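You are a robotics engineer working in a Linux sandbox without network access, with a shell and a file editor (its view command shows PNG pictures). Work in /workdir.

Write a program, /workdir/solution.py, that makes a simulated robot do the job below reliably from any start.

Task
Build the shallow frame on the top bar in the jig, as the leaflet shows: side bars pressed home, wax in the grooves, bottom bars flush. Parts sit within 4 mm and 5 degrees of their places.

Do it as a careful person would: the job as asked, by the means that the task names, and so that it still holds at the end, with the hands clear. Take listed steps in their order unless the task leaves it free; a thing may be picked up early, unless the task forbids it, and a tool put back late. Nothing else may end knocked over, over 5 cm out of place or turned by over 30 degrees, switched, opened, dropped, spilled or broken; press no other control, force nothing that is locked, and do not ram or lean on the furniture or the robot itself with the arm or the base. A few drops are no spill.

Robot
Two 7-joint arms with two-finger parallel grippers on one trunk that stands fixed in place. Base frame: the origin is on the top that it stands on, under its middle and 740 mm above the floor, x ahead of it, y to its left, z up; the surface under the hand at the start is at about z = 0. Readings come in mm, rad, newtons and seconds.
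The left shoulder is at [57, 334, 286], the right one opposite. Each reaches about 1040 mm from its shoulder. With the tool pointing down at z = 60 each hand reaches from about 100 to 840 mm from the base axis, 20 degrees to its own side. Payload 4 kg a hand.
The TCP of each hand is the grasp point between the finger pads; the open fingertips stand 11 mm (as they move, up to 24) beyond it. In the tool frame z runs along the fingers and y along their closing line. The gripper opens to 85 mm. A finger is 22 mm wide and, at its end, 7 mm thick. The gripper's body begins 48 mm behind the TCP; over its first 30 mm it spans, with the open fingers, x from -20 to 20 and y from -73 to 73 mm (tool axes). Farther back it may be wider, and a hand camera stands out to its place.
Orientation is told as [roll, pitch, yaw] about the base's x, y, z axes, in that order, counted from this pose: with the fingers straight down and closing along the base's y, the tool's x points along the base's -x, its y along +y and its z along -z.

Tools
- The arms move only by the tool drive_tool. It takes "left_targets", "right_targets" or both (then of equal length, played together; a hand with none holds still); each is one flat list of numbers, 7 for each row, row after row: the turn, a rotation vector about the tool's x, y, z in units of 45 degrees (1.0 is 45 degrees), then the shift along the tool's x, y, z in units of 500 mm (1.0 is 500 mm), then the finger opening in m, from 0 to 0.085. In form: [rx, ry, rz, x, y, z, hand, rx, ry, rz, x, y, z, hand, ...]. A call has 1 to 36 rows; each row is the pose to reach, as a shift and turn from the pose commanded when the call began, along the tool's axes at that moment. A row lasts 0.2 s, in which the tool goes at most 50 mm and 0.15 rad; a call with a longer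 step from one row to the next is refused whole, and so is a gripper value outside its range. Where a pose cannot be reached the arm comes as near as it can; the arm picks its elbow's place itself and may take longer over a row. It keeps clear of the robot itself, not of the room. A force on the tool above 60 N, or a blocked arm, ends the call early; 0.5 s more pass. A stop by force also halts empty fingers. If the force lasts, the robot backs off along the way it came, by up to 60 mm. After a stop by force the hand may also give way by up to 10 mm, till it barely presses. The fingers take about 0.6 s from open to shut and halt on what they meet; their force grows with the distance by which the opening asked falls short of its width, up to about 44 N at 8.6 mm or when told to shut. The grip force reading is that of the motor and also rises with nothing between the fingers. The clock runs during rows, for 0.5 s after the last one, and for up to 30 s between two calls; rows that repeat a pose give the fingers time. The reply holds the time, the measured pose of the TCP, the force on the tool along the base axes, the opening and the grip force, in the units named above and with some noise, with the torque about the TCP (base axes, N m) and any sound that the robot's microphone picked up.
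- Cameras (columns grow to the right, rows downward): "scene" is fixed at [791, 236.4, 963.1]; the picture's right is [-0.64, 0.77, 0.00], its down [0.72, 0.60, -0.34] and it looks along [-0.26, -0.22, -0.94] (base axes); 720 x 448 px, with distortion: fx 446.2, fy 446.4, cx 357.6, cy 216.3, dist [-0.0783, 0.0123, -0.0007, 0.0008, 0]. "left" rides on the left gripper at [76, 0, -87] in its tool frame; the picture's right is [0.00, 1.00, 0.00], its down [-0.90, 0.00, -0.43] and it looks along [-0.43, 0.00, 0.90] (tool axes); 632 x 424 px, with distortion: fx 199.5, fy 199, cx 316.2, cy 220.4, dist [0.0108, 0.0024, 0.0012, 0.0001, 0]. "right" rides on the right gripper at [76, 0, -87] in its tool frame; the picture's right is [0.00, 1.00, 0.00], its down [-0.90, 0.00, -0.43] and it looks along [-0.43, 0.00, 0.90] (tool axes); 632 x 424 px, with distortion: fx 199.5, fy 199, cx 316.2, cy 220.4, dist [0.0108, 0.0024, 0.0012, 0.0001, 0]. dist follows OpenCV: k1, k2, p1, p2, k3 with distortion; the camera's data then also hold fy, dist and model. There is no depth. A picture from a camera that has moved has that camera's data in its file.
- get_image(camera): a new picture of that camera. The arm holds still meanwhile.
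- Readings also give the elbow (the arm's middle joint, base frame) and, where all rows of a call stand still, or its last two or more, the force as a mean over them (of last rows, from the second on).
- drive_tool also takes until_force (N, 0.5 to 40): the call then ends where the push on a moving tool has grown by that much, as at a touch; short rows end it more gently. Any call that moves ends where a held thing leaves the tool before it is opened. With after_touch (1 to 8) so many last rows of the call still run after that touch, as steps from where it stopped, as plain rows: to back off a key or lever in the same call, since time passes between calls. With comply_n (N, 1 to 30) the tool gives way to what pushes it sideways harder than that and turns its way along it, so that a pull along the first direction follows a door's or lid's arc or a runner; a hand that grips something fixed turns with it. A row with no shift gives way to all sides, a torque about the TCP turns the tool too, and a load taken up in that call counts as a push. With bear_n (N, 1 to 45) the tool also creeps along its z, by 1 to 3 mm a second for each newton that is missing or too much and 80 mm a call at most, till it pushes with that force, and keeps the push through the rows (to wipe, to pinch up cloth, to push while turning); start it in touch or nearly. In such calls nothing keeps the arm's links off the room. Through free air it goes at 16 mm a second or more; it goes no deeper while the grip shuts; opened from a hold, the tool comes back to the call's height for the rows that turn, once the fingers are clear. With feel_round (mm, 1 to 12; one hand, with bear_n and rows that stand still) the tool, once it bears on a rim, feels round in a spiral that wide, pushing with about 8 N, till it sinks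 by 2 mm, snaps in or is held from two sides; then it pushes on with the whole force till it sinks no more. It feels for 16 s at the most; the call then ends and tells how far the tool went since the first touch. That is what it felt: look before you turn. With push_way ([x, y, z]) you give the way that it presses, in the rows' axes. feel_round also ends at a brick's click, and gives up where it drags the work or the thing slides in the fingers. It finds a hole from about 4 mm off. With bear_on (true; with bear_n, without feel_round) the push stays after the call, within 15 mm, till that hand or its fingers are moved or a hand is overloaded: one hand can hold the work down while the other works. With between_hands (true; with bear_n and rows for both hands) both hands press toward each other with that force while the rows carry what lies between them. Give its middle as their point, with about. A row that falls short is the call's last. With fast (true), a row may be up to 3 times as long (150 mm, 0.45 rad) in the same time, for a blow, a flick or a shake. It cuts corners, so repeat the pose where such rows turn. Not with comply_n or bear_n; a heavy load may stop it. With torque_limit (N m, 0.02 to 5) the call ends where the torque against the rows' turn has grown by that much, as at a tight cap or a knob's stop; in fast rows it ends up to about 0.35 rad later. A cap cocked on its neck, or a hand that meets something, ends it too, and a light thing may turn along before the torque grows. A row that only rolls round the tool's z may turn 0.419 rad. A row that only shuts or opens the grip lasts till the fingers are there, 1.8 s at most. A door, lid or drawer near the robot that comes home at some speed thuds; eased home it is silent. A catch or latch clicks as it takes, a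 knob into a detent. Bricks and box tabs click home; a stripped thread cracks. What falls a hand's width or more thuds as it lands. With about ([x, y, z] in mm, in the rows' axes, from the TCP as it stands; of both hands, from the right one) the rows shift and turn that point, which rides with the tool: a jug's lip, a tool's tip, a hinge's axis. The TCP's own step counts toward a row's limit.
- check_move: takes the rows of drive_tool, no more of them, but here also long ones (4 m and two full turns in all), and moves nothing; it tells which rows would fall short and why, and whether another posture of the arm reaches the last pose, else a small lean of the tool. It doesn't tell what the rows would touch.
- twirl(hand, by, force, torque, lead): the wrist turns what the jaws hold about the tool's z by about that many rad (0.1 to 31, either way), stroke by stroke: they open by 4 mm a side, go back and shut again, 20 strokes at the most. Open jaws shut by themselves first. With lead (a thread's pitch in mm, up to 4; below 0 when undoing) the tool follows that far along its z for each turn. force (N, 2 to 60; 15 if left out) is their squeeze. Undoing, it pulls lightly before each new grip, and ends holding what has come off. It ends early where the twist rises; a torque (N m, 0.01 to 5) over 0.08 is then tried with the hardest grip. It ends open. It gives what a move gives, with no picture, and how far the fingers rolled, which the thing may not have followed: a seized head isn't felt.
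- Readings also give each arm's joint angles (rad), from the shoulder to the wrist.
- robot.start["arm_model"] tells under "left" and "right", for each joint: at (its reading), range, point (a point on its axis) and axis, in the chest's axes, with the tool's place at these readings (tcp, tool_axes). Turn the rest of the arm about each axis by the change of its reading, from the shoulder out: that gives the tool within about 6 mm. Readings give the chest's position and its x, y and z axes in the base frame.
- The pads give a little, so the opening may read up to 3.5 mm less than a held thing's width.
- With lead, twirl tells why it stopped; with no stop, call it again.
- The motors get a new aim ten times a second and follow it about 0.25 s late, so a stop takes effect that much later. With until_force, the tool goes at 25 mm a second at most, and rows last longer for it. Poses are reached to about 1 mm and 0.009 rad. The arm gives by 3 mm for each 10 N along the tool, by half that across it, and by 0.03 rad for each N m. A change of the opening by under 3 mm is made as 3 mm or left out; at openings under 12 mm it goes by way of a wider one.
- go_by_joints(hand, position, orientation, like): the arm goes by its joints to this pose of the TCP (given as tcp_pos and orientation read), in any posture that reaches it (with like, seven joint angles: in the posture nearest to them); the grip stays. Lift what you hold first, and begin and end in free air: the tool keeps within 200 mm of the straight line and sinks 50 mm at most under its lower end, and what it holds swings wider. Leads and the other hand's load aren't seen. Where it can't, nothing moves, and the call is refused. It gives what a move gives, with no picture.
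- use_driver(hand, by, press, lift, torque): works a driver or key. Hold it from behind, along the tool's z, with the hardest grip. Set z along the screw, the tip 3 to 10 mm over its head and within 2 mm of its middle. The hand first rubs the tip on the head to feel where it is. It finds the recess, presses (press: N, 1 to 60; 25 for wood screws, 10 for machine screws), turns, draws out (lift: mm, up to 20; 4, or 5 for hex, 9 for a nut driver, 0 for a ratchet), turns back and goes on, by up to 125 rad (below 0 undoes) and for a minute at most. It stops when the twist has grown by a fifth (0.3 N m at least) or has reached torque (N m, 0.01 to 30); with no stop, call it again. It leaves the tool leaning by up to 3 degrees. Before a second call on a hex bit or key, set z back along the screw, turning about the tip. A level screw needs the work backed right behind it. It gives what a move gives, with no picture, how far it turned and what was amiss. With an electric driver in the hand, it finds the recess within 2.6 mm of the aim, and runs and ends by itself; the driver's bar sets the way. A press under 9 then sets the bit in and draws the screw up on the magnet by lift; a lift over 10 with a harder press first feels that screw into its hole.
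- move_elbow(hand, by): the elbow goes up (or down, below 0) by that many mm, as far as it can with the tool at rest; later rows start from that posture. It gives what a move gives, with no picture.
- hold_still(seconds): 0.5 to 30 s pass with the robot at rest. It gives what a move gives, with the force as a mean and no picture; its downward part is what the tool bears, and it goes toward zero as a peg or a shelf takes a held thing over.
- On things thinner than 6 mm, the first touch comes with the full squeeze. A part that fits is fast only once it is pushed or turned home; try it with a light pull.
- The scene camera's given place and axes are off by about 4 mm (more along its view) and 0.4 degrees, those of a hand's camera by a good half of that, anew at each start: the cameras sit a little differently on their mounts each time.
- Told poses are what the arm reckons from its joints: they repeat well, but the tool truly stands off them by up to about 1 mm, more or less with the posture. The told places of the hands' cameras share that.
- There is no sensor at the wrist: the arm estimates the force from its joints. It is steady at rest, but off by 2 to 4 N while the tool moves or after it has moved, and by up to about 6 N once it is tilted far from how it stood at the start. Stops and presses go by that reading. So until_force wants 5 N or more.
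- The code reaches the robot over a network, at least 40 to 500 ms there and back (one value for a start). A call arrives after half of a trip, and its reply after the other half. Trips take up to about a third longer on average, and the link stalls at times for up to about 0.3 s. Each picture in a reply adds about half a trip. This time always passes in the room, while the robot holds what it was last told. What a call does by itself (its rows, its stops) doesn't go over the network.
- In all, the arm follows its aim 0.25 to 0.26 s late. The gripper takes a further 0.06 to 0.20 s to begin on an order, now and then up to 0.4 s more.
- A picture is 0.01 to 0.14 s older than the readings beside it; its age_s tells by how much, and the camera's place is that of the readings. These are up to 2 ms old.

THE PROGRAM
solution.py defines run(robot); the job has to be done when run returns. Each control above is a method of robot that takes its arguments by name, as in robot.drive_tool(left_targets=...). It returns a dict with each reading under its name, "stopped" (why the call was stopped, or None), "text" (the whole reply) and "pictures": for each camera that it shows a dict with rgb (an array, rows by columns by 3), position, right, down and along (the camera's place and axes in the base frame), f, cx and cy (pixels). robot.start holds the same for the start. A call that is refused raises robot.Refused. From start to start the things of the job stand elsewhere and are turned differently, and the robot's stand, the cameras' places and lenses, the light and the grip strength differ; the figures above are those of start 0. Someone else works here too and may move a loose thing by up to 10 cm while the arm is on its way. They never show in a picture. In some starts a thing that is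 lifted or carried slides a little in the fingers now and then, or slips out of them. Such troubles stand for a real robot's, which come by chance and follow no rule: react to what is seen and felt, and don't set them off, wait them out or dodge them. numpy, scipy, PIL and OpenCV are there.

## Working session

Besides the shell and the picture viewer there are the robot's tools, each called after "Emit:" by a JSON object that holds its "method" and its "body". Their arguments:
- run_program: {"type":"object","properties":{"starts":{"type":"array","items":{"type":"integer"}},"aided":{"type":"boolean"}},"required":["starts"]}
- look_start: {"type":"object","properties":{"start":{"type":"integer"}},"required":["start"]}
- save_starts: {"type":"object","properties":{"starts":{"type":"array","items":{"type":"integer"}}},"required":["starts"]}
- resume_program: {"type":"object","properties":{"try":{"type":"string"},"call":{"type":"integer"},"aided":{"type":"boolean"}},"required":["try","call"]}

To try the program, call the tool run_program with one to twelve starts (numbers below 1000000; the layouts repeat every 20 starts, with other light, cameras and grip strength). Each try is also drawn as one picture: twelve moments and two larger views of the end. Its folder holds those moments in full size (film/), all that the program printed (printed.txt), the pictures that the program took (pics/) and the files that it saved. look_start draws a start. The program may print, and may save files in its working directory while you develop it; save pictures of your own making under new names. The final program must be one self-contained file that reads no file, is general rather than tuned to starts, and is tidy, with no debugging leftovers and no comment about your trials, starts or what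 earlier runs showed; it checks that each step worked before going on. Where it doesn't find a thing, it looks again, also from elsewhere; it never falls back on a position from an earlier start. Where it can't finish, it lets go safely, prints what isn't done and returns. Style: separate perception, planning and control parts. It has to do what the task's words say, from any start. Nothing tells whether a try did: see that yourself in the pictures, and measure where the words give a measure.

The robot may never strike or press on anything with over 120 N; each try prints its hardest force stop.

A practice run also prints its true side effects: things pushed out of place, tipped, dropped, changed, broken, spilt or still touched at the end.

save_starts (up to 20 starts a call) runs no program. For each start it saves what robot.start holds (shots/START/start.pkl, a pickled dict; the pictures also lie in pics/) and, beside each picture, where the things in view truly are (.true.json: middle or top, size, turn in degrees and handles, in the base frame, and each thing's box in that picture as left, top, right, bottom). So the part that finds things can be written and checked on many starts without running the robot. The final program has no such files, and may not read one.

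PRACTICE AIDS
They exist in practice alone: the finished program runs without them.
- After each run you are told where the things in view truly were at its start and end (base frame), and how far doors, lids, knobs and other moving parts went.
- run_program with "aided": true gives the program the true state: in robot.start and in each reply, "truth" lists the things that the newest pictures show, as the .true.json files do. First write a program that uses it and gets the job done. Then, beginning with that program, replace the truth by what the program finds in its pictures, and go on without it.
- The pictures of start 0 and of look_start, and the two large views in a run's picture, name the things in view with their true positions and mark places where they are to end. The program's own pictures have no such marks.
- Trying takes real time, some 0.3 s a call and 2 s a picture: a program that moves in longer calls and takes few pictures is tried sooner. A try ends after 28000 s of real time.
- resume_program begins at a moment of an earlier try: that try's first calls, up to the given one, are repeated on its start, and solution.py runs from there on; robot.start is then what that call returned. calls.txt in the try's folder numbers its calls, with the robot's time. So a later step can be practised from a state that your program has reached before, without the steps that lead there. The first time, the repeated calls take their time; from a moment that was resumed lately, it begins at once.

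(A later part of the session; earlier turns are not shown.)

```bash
        """Checks that the bar lies flush in its slots; an end that stands proud is centred till it drops in."""
        for nudge in self.NUDGES:
            views = self.handler.look_at_frame()
            slot = self.scene.frame @ self.place
            guesses = [slot @ Pose((0, aside, (near + far) / 2), turn(Y, np.degrees((near - far) / (2 * NECK_X))))
                       for near in (0, 8) for far in (0, 8) for aside in (0, -2, 2)]
            if not self.scene.locate(views, self.part, guesses, (3, 1.5, 1.5, 2, 0.5, 0.5)):
                raise Failure("the bottom bar is not in its slots")
            ends = self.scene.error(self.part, self.place, self.ENDS)
            if abs(ends[:, 1:]).max() < 2.5:
                return
            self.centre_end(slot, NEAR if ends[0, 2] > ends[1, 2] else FAR, nudge)
        raise Failure("the bottom bar does not lie flush")

    def centre_end(self, slot, end, nudge):
        pinch = slot @ fingertips_at((140 * end, nudge, BAR_WIDTH / 2 + 1.2), end)
        self.arm.gap = 24
        self.arm.go(pinch.moved(60 * Z), pinch.moved(15 * Z))
        if self.arm.feel(pinch, force=5):
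            self.arm.go(self.arm.aim.moved(1.5 * Z))
        self.arm.set_gap(0)
        self.arm.set_gap(14)
        self.arm.go(pinch.moved(60 * Z))


def inspect(handler):
    """Looks the finished frame over."""
    misplaced = handler.scene.misplaced(handler.look_at_frame())
    if misplaced:
        raise Failure("out of place: " + ", ".join(part.name for part in misplaced))


def run(robot):
    handler = Handler(robot)
    steps = [("finding the parts", handler.prepare),
             ("the far side bar", lambda: SideBarStep(handler, FAR).run()),
             ("the near side bar", lambda: SideBarStep(handler, NEAR).run()),
             ("the wax", lambda: WaxStep(handler).run()),
             ("the first bottom bar", lambda: BottomBarStep(handler).run()),
             ("the second bottom bar", lambda: BottomBarStep(handler).run()),
             ("the last check", lambda: inspect(handler))]
    try:
        while steps:
            steps[0][1]()
            del steps[0]
        print("The frame is built.")
    except (Failure, robot.Refused) as trouble:
        print("Not done: %s (%s)." % (", ".join(name for name, _ in steps), trouble))
    try:
        handler.withdraw()
    except (Failure, robot.Refused) as trouble:
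        print("The hand could not withdraw: %s." % trouble)
E
python - <<'E'
from ed import *
sub('src/b_kit.py','SLOTS = {side: Pose((0, SLOT_Y * side, FRAME_TOP - BAR_WIDTH / 2)) for side in (-1, 1)}','SLOTS = [Pose((0, SLOT_Y * side, FRAME_TOP - BAR_WIDTH / 2)) for side in (-1, 1)]')
cut('tail.py',"_wrap(Scene,'survey'",None,'''_fit=fit
def fit(views,things,*a,**k):
    _fit(views,things,*a,**k); REC.sups=np.round([t.support for t in things],2).tolist()
_wrap(Scene,'survey',lambda r,s,v:'%s %s'%(_pp(s.kit),REC.sups),vbad=0)
_wrap(Scene,'locate_frame',lambda r,s,v:_pp(s.kit.inv@s.frame)+' sup %s'%REC.sups,vbad=0)
_wrap(Scene,'locate',lambda r,s,v,p,*a:_part(p,s),v=3)
_wrap(Scene,'locate_held',lambda r,s,v,p,*a:_part(p,s),vbad=0)
_wrap(Scene,'locate_anywhere',lambda r,s,v,p,*a:_part(p,s),v=1,vbad=0)
_wrap(Scene,'locate_about',lambda r,s,v,p,*a:_part(p,s),v=2)
_wrap(Scene,'find_bottom_bars',lambda r,s,v:[_pp(s.kit.inv@b.pose) for b in r])
_wrap(Arm,'press',vbad=0)
for _n in ('prepare','take_standing','measure_held','look_around','fetch'): _wrap(Handler,_n,tag=True,v=3)
_wrap(Handler,'take',lambda r,j,p,*a:'%s w %s'%(p.name,j.arm.opening),vbad=0)
def _cg(r,h,p,g):
    G=r[0]@r[1].pose; return 'cost %.1f direct %s w %s heading %.0f down %.2f tcp %s'%(r[1].cost,r[1].direct,r[1].width,heading(G),G.R[2,2],h.scene.kit.inv(G.p))
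_wrap(Handler,'choose_grip',_cg,v=0); _wrap(Handler,'put_down',v=0)
_wrap(SideBarStep,'enter_neck',lambda r,j,*a:a,tag=True,vbad=0)
_wrap(WaxStep,'enter_grooves',lambda r,j,*a:a,tag=True,vbad=0)
_wrap(WaxStep,'ease',v=0)
_wrap(SideBarStep,'seated',lambda r,j:_part(j.part,j.scene),tag=True,vbad=0)
_wrap(WaxStep,'home',lambda r,j:_part(j.part,j.scene),tag=True,vbad=0)
_wrap(BottomBarStep,'finish',lambda r,j:_part(j.part,j.scene),tag=True)
_wrap(BottomBarStep,'pick',tag=True,v=3)
_wrap(SideBarStep,'press_prongs',v=0); _wrap(BottomBarStep,'centre_end',lambda r,j,s,*a:a,v=0); _wrap(BottomBarStep,'rake_out',v=2)
_fi=Failure.__init__
def _finit(s,*a): _fi(s,*a); REC.say('FAIL',*a,v=0)
Failure.__init__=_finit
_ji=Handler.__init__
def _init(s,r): REC.job=s; s.held=None; _ji(s,r)
Handler.__init__=_init
_run=run
def run(robot):
    global REC; REC=_Rec(robot); _run(REC)
''')
sub('tail.py',"REC.say(name,'raised',repr(e),v=2); raise","raise")
sub('tail.py',"'stops so far'))","'stops so far','every row','left hand would fall short'))")
sub('tail.py',"            else:\n                s.state=d","            elif name=='check_move': s.say('    check',d['text'][:150],v=3)\n            else:\n                s.state=d")
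sub('tail.py',"s.slip=s.job.held.name.split()[0]","s.slip=s.job.held.name.split()[0] if s.job.held else 'xx'")
sub('x_drop.py',"if DROP.get('part') is not j.held or DROP.get('from') is not j.taken_from:\n            DROP['part']=j.held; DROP['from']=j.taken_from; DROP['dist']=0","if DROP.get('part') is not j.held: DROP['part']=j.held; DROP['dist']=0")
sub('x_drop.py',"raise Slipped(","raise Failure(")
sub('x_drop.py',"j.held if k[0]=='b' and j.held.name=='bottom bar' else None","j.held if k[0]=='b' and len(j.scene.fitted)==2+int(k[1]) else None")
sub('x_drop.py',"LEN={'s1':600,'s2':700,'w':370,'b1':320,'b2':320}\nLO={'w':110,'b1':200,'b2':200}","LEN={'s1':680,'s2':680,'w':240,'b1':320,'b2':320}\nLO={'w':100,'b1':200,'b2':200}")
open('x_drop.py','a').write('''_run2=run
def run(robot):
    _plan(robot,KINDS); _run2(robot)
''')
sub('dev.py',"sc.built=st['built']","sc.built=lambda without=None,b=st['built']:Shape(b)")
E
cat > t15.py <<'E'
from dev import *
import sys
for d in sorted(sum([glob.glob('runs/%s*/state.pk'%a) for a in sys.argv[1:]],[])):
    r=d.split('/')[1]; L=Lost(r); sc=L.scene; p=L.part; p.pose=NOWHERE; vs=[L.views[i] for i in (2,0,3,1,4,5)]
    sc.find_bottom_bars(vs[:2]); ok=sc.locate_anywhere(vs,p)
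    if not ok: print(r,'not found'); continue
    n=len(sc.find_bottom_bars(vs[:2])); t=time.process_time(); ob=sc.obstacles(p)
    G=ranked_grips(p,wax_grips() if p.name[0]=='w' else side_bar_grips(NEAR),ob)
    print(r,'bars',n,len(ob),len(G),'t %.1f'%(time.process_time()-t))
    for pl,g in G[:3]:
        T=pl@g.pose; print('    cost %.1f direct %s w %s open %.0f heading %.0f down %.2f clear %.1f'%(g.cost,g.direct,g.width,g.opening,heading(T),T.R[2,2],hand_room(g.opening).clearance(T.inv(ob))),sc.kit.inv(T.p))
E
(python t15.py 029 > v/o1.txt 2>&1 &  python t15.py 030 > v/o2.txt 2>&1; wait); cat v/o1.txt v/o2.txt
```

```text
029_start100 bars 2 30886 86 t 11.2
    cost 11.8 direct False w 28.0 open 42 heading -58 down -0.92 clear 4.2 [-13.59 -19.64  68.8 ]
    cost 13.8 direct False w 28.0 open 42 heading -58 down -0.92 clear 7.4 [-13.66 -17.91  72.73]
    cost 13.3 direct False w 28.0 open 42 heading -59 down -0.97 clear 4.5 [-10.33 -23.62  72.82]
029_start101 bars 1 29786 104 t 3.9
    cost 5.0 direct True w 28.0 open 42 heading -199 down -0.62 clear 28.5 [-166.13  138.24   30.94]
    cost 6.0 direct True w 28.0 open 42 heading -200 down -0.74 clear 24.2 [-163.18  137.25   32.38]
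    cost 12.6 direct True w 28.0 open 44 heading -193 down -0.66 clear 21.4 [-167.97  132.5    27.69]
029_start102 not found
029_start104 bars 3 31986 0 t 3.2
029_start105 bars 2 30886 9 t 8.7
    cost 15.3 direct False w 28.0 open 42 heading -50 down -0.99 clear 4.8 [161.36   0.05  62.  ]
    cost 13.3 direct False w 28.0 open 42 heading -50 down -0.99 clear 0.6 [161.55  -0.84  57.8 ]
    cost 13.8 direct False w 28.0 open 42 heading -50 down -0.98 clear 0.8 [157.47   4.25  58.86]
029_start106 bars 2 30886 22 t 0.3
    cost 4.0 direct True w 28.0 open 42 heading 113 down -0.57 clear 62.3 [-188.86  204.62   24.53]
    cost 5.0 direct True w 28.0 open 42 heading 113 down -0.71 clear 53.4 [-187.78  202.15   26.5 ]
    cost 6.0 direct True w 28.0 open 42 heading 113 down -0.82 clear 47.1 [-186.52  199.2    27.72]
029_start107 bars 0 28686 148 t 5.0
    cost 3.0 direct True w 28.0 open 42 heading 32 down -0.60 clear 7.3 [ -8.66 110.19  31.31]
    cost 4.0 direct True w 28.0 open 42 heading 33 down -0.73 clear 7.4 [-11.25 108.62  32.9 ]
    cost 5.0 direct True w 28.0 open 42 heading 32 down -0.60 clear 10.3 [ -8.67 111.13  35.5 ]
029_start109 bars 2 30886 117 t 10.1
    cost 4.0 direct True w 28.0 open 42 heading -91 down -1.00 clear 6.6 [ 37.35 -49.97 142.68]
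    cost 5.0 direct True w 28.0 open 42 heading -91 down -0.98 clear 5.8 [ 37.27 -53.35 142.9 ]
    cost 5.0 direct True w 28.0 open 42 heading -91 down -0.98 clear 5.4 [ 37.48 -46.82 141.58]
029_start112 bars 1 29786 320 t 4.1
    cost 0.0 direct True w 9.0 open 23 heading 84 down -0.57 clear 70.6 [-146.57  208.03   27.11]
    cost 1.0 direct True w 9.0 open 23 heading 84 down -0.70 clear 60.0 [-146.86  205.37   29.09]
    cost 2.0 direct True w 9.0 open 23 heading 84 down -0.57 clear 75.2 [-146.54  208.06   35.11]
029_start114 bars 0 28686 164 t 4.4
    cost 1.0 direct True w 28.0 open 42 heading -239 down -0.63 clear 8.1 [-117.22  137.89   27.52]
    cost 2.0 direct True w 28.0 open 42 heading -239 down -0.76 clear 5.6 [-115.63  135.27   29.06]
    cost 3.0 direct True w 28.0 open 42 heading -239 down -0.63 clear 12.3 [-117.27  138.56   33.48]
029_start118 bars 1 29786 124 t 2.5
    cost 3.0 direct True w 28.0 open 42 heading 66 down -0.64 clear 40.2 [-106.05  173.53   28.11]
    cost 4.0 direct True w 28.0 open 42 heading 66 down -0.76 clear 32.3 [-107.29  170.72   29.62]
    cost 5.0 direct True w 28.0 open 42 heading 66 down -0.64 clear 43.2 [-105.9   173.9    32.39]
030_start120 bars 0 24396 0 t 0.3
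030_start121 bars 2 26596 84 t 1.7
    cost 0.0 direct True w 2.0 open 24 heading 0 down -1.00 clear 64.6 [ -2.01   0.32 128.39]
    cost 0.0 direct True w 2.0 open 24 heading -180 down -1.00 clear 69.2 [ -2.01   0.32 128.39]
    cost 3.6 direct True w 2.0 open 24 heading 0 down -1.00 clear 64.6 [ -2.01   0.27 146.39]
030_start122 bars 0 24396 0 t 0.2
030_start123 bars 0 24396 0 t 0.1
030_start125 bars 2 26596 84 t 2.0
    cost 0.0 direct True w 2.0 open 24 heading 3 down -0.99 clear 62.7 [ -2.13  -8.58 122.89]
    cost 0.0 direct True w 2.0 open 24 heading -177 down -0.99 clear 62.7 [ -2.13  -8.58 122.89]
    cost 3.6 direct True w 2.0 open 24 heading 3 down -0.99 clear 64.3 [ -2.22  -6.07 140.71]
030_start126 bars 2 26596 84 t 2.0
    cost 0.0 direct True w 2.0 open 24 heading 2 down -0.90 clear 23.6 [-21.24  -7.52  92.27]
    cost 0.0 direct True w 2.0 open 24 heading -178 down -0.90 clear 23.6 [-21.24  -7.52  92.27]
    cost 3.6 direct True w 2.0 open 24 heading 2 down -0.90 clear 39.4 [-21.57   0.26 108.5 ]
030_start127 bars 2 26596 84 t 1.9
    cost 0.0 direct True w 2.0 open 24 heading 4 down -0.93 clear 27.0 [-10.72 -10.94  95.13]
    cost 0.0 direct True w 2.0 open 24 heading -176 down -0.93 clear 27.0 [-10.72 -10.94  95.13]
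    cost 3.6 direct True w 2.0 open 24 heading 4 down -0.93 clear 43.5 [-11.13  -4.4  111.89]
030_start129 bars 2 26596 84 t 1.5
    cost 0.0 direct True w 2.0 open 24 heading -0 down -1.00 clear 43.6 [-21.73  24.66 102.21]
    cost 0.0 direct True w 2.0 open 24 heading -180 down -1.00 clear 43.6 [-21.73  24.66 102.21]
    cost 3.6 direct True w 2.0 open 24 heading -0 down -1.00 clear 45.5 [-21.7   23.45 120.17]
030_start132 bars 2 26596 72 t 1.7
    cost 0.0 direct True w 2.0 open 24 heading -180 down -1.00 clear 43.9 [ -1.58 -62.3  110.92]
    cost 0.0 direct True w 2.0 open 24 heading 0 down -1.00 clear 43.9 [ -1.58 -62.3  110.92]
    cost 3.6 direct True w 2.0 open 24 heading -180 down -1.00 clear 51.1 [ -1.64 -61.34 128.89]
030_start134 bars 0 24396 0 t 0.1
030_start138 bars 2 26596 72 t 2.1
    cost 0.0 direct True w 2.0 open 24 heading -180 down -1.00 clear 37.5 [ -0.49 -67.43 110.88]
    cost 0.0 direct True w 2.0 open 24 heading -0 down -1.00 clear 37.5 [ -0.49 -67.43 110.88]
    cost 3.6 direct True w 2.0 open 24 heading -180 down -1.00 clear 44.0 [ -0.51 -67.41 128.88]
```

```bash
cd /workdir; ls; wc -l src/*.py src_v2/*.py; cat mk.sh; cat src/a_geometry.py src/b_kit.py
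```

```text
__pycache__
body.py
cam.py
dev.py
ed.py
grid.py
kin.py
lib0.py
mk.sh
mont.py
pics
proto.py
res.py
runs
shots
solution.py
src
src_v1
src_v2
start0
t1.py
t10.py
t11.py
t12.py
t13.py
t14.py
t15.py
t2.py
t3.py
t4.py
t5.py
t6.py
t7.py
t8.py
t9.py
tab.py
tail.py
v
x_check.py
x_collect.py
x_drop.py
x_tmp.py
   143 src/a_geometry.py
    89 src/b_kit.py
   269 src/c_fit.py
   311 src/d_find.py
   162 src/e_plan.py
   134 src/f_control.py
   535 src/g_job.py
   118 src_v2/a_geometry.py
    77 src_v2/b_kit.py
   269 src_v2/c_fit.py
   183 src_v2/d_find.py
    77 src_v2/e_plan.py
   132 src_v2/f_control.py
   381 src_v2/g_job.py
  2880 total
#!/bin/bash
# mk.sh [verbosity | final]
cd /workdir; cat src/[a-z]_*.py > solution.py
if [ "$1" != final ]; then sed "s/VERBOSE_/${1:-1}/" tail.py >> solution.py; [ -n "$2" ] && cat $2 >> solution.py; fi
python -m py_compile solution.py && echo built
"""Builds a shallow beehive frame on the top bar that lies in the jig.

Parts: geometry, the model of the kit, perception, planning, control, the job.
Lengths are in mm; angles are in degrees unless a name says otherwise.
"""
import itertools

import cv2
import numpy as np
from scipy.ndimage import gaussian_filter1d
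from scipy.spatial import cKDTree
from scipy.spatial.transform import Rotation


# ======================================================================
# Geometry
# ======================================================================

X, Y, Z = np.eye(3)


def turn(axis, degrees):
    """Rotation matrix about a unit axis."""
    return Rotation.from_rotvec(np.radians(degrees) * np.asarray(axis, float)).as_matrix()


def turn_vector(matrix):
    """Rotation vector of a matrix, in degrees."""
    return np.degrees(Rotation.from_matrix(matrix).as_rotvec())


def unit(vectors):
    return vectors / np.linalg.norm(vectors, axis=-1, keepdims=True)


def grid(*axes):
    """All combinations of the values, one in each row."""
    return np.stack(np.meshgrid(*axes, indexing="ij"), -1).reshape(-1, len(axes))


class Pose:
    """A rigid transform. `a @ b` chains two of them, `a(points)` maps points."""

    def __init__(self, p=(0, 0, 0), R=None):
        self.p = np.array(p, float)
        self.R = np.eye(3) if R is None else np.array(R, float)

    def __call__(self, points):
        return np.asarray(points, float) @ self.R.T + self.p

    def __matmul__(self, other):
        return Pose(self(other.p), self.R @ other.R)

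    @property
    def inv(self):
        return Pose(-self.R.T @ self.p, self.R.T)

    def moved(self, shift):
        """The same pose shifted along the outer axes."""
        return Pose(self.p + shift, self.R)

    def ahead(self, distance):
        """The same pose shifted along its own z."""
        return self.moved(self.R[:, 2] * distance)

    def near(self, other, distance, angle):
        way = self.inv @ other
        return np.linalg.norm(way.p) < distance and np.linalg.norm(turn_vector(way.R)) < angle


def between(a, b, share):
    """The pose that lies this share of the way from a to b."""
    way = turn_vector(a.R.T @ b.R) * share
    return Pose(a.p + share * (b.p - a.p), a.R @ Rotation.from_rotvec(np.radians(way)).as_matrix())


class Shape:
    """A union of convex blocks, each with eight corners and a colour."""

    BITS = np.array(list(itertools.product((0, 1), repeat=3)))
    EDGES = np.array([(a, b) for a, b in itertools.combinations(range(8), 2) if a ^ b in (1, 2, 4)])

    def __init__(self, blocks):
        self.corners = np.array([corners for corners, _ in blocks], float)
        self.colours = np.array([colour for _, colour in blocks], float)
        normals, offsets = [], []
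        for axis, side in itertools.product(range(3), (0, 1)):
            face = self.corners[:, self.BITS[:, axis] == side]
            normal = unit(np.cross(face[:, 3] - face[:, 0], face[:, 2] - face[:, 1]))
            outward = face.mean(1) - self.corners.mean(1)
            normal *= np.sign((normal * outward).sum(1, keepdims=True))
            normals.append(normal)
            offsets.append((normal * face.mean(1)).sum(1))
        self.normals, self.offsets = np.stack(normals, 1), np.stack(offsets, 1)

    def cast(self, origin, rays):
        """First hit of each ray: distance (inf for none), block number and face normal."""
        distance = np.full(len(rays), np.inf)
        number, normal = np.zeros(len(rays), int), np.zeros((len(rays), 3))
        for i, (normals, offsets) in enumerate(zip(self.normals, self.offsets)):
            slope = normals @ rays.T + 1e-12
            t = (offsets - normals @ origin)[:, None] / slope
            entry = np.where(slope < 0, t, -np.inf)
            near, far = entry.max(0), np.where(slope > 0, t, np.inf).min(0)
            hit = np.flatnonzero((near < far) & (near > 0) & (near < distance))
            distance[hit], number[hit] = near[hit], i
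            normal[hit] = normals[entry[:, hit].argmax(0)]
        return distance, number, normal

    def clearance(self, points):
        """How far the nearest of the points stays outside the shape, at the least."""
        heights = np.einsum("bfa,na->bfn", self.normals, points, optimize=True) - self.offsets[..., None]
        return heights.max(1).min(initial=np.inf)

    def skin(self, spacing):
        """Points spread over the faces of the blocks."""
        points = []
        for corners in self.corners:
            counts = np.linalg.norm(corners[[4, 2, 1]] - corners[0], axis=1) // spacing + 2
            shares = grid(*(np.linspace(0, 1, int(count)) for count in counts))
            shares = shares[(shares % 1 == 0).any(1), None]
            points.append(np.where(self.BITS, shares, 1 - shares).prod(2) @ corners)
        return np.vstack(points)


def block(colour, x, y, z, x_top=None, y_top=None):
    """An upright block; its top may have other bounds than its bottom."""
    xs, ys = (x, x_top or x), (y, y_top or y)
    return np.array([(xs[k][i], ys[k][j], z[k]) for i, j, k in Shape.BITS], float), colour


def mirrored(axis, blocks):
    """The blocks together with their mirror images."""
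    return blocks + [(corners * (1 - 2 * axis), colour) for corners, colour in blocks]


def placed(pose, blocks):
    return [(pose(corners), colour) for corners, colour in blocks]


def span(half):
    return -half, half


# ======================================================================
# Model of the kit and of the gripper
# ======================================================================
# The kit's frame has its origin on the table under the middle of the jig,
# x along the top bar, away from the robot, and the wax rack on its -y side.

PINE, GROOVE = (235, 205, 160), (125, 105, 78)
WAX, BROWN, GREY = (250, 195, 85), (158, 112, 85), (104, 100, 100)
UNKNOWN = (np.nan,) * 3

JIG_TOP, LUG_TOP, BODY_TOP = 14.0, 24.0, 32.0
TOP_LENGTH, TOP_WIDTH, NECK_X = 432.0, 22.0, 173.5
SIDE_LENGTH, SIDE_WIDTH, SIDE_THICKNESS = 140.0, 28.0, 9.0
FRAME_TOP = JIG_TOP + SIDE_LENGTH
WAX_LENGTH, WAX_HEIGHT, WAX_THICKNESS, WAX_HOME = 343.0, 124.0, 2.0, 26.0
BAR_LENGTH, BAR_WIDTH, SLOT_Y = 356.0, 8.0, 6.0
LEAFLET_Y = -127.0

NEAR, FAR = -1, 1
HOLDERS = {end: Pose((235 * end, -67, 8), turn(Z, 90 * end)) for end in (NEAR, FAR)}
NECKS = {end: Pose((NECK_X * end, 0, JIG_TOP)) for end in (NEAR, FAR)}
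RACK = Pose((0, -67, 8))
WAX_PLACE = Pose((0, 0, WAX_HOME))
SLOTS = [Pose((0, SLOT_Y * side, FRAME_TOP - BAR_WIDTH / 2)) for side in (-1, 1)]

JIG_BLOCKS = (
    [block(BROWN, span(246), span(30), (0, JIG_TOP)),
     block(BROWN, span(110), (57, 73), (0, 5)),
     block(BROWN, span(118), (-79, -55), (0, 8))]
    + mirrored(Y, [block(BROWN, span(30), (11.5, 26), (JIG_TOP, 21))]
               + mirrored(X, [block(BROWN, (100, 150), (11.5, 26), (JIG_TOP, 21))]))
    + mirrored(X, [block(BROWN, (216.5, 228), span(14), (JIG_TOP, 21)),
                   block(BROWN, (110, 130), (33, 97), (0, JIG_TOP)),
                   block(BROWN, (200, 270), (-81, -53), (0, 8)),
                   block(BROWN, (211, 259), (-80, -54), (8, 35))])
    + placed(RACK, mirrored(Y, [block(BROWN, span(100), (1.7, 8), (0, 27))])))

TOP_BLOCKS = (
    [block(PINE, span(168.7), span(11), (JIG_TOP, WAX_HOME - 0.2)),
     block(GROOVE, span(168.7), span(2.6), (WAX_HOME - 0.2, WAX_HOME))]
    + mirrored(Y, [block(PINE, span(168.7), (2.6, 11), (WAX_HOME - 0.2, BODY_TOP))])
    + mirrored(X, [block(PINE, (168.7, 178.3), span(8), (JIG_TOP, LUG_TOP)),
                   block(PINE, (178.3, 216), span(11), (JIG_TOP, LUG_TOP))]))

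SIDE_BLOCKS = (
    [block(GROOVE, span(1.5), span(1.4), (10, 132)),
     block(PINE, span(1.5), span(1.9), (132, SIDE_LENGTH))]
    + mirrored(Y, [block(PINE, span(4.5), (8.5, 17), (0.6, 10), y_top=(8, 17)),
                   block(PINE, span(4.5), (1.4, 17), (10, 49)),
                   block(PINE, span(4.5), (1.4, 17), (49, 62), y_top=(1.4, 14)),
                   block(PINE, span(4.5), (1.4, 14), (62, 127)),
                   block(PINE, span(4.5), (1.4, 14), (127, 132), y_top=(2.6, 14)),
                   block(PINE, span(4.5), (10.1, 14), (132, SIDE_LENGTH), y_top=(10.7, 14))]))

WAX_BLOCKS = [block(WAX, span(WAX_LENGTH / 2), span(WAX_THICKNESS / 2), (0, WAX_HEIGHT))]
BAR_BLOCKS = [block(PINE, span(BAR_LENGTH / 2), span(BAR_WIDTH / 2), span(BAR_WIDTH / 2))]

JIG, TOP_BAR = Shape(JIG_BLOCKS), Shape(TOP_BLOCKS)
LEAFLET_ROOM = Shape([block(UNKNOWN, span(335), (-400, LEAFLET_Y), (0, 270), y_top=(-400, LEAFLET_Y - 100))])
LAID_OUT = Shape(TOP_BLOCKS + placed(RACK, WAX_BLOCKS)
                 + placed(HOLDERS[NEAR], SIDE_BLOCKS) + placed(HOLDERS[FAR], SIDE_BLOCKS))

FINGERTIP, FINGER_WIDTH = 24.0, 22.0
HAND_SHADOW = Shape([block(UNKNOWN, (24, 25), span(20), (-75, -5))])


def gripper_shape(opening):
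    """A generous outline of the gripper in the tool frame: it hides what lies behind it."""
    inner = opening / 2
    tip = np.interp(opening, (20, 50, 85), (FINGERTIP, 21, 11)) + 1.5
    return Shape([block(UNKNOWN, span(21), span(48), (-200, -49)),
                  block(UNKNOWN, span(40), span(48), (-200, -64))] + mirrored(Y, [
        block(UNKNOWN, span(12), (inner, inner + 17), (tip - 24, tip), y_top=(inner, inner + 10)),
        block(UNKNOWN, span(20), (inner, 75), (-75, tip - 40),
              x_top=span(16), y_top=(inner, inner + 34)),
        block(UNKNOWN, span(15), (inner, inner + 26), (tip - 40, tip - 24), y_top=(inner, inner + 17))]))



def hand_room(opening):
    """The room that hand, camera and wrist need, with the space between the fingers, as they advance along z."""
    inner, knuckle = opening / 2, 64 + opening / 10
    return Shape([block(UNKNOWN, span(11), span(inner + 10), (4, FINGERTIP), y_top=span(inner + 7.5)),
                  block(UNKNOWN, span(14), span(inner + 33), (-24, 4), span(11), span(inner + 10)),
                  block(UNKNOWN, span(20), span(knuckle), (-60, -24), y_top=span(inner + 33)),
                  block(UNKNOWN, span(20), span(knuckle), (-400, -60)),
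                  block(UNKNOWN, span(55), span(55), (-400, -72), span(42), span(42)),
                  block(UNKNOWN, (0, 102), span(27), (-400, -70))])
```

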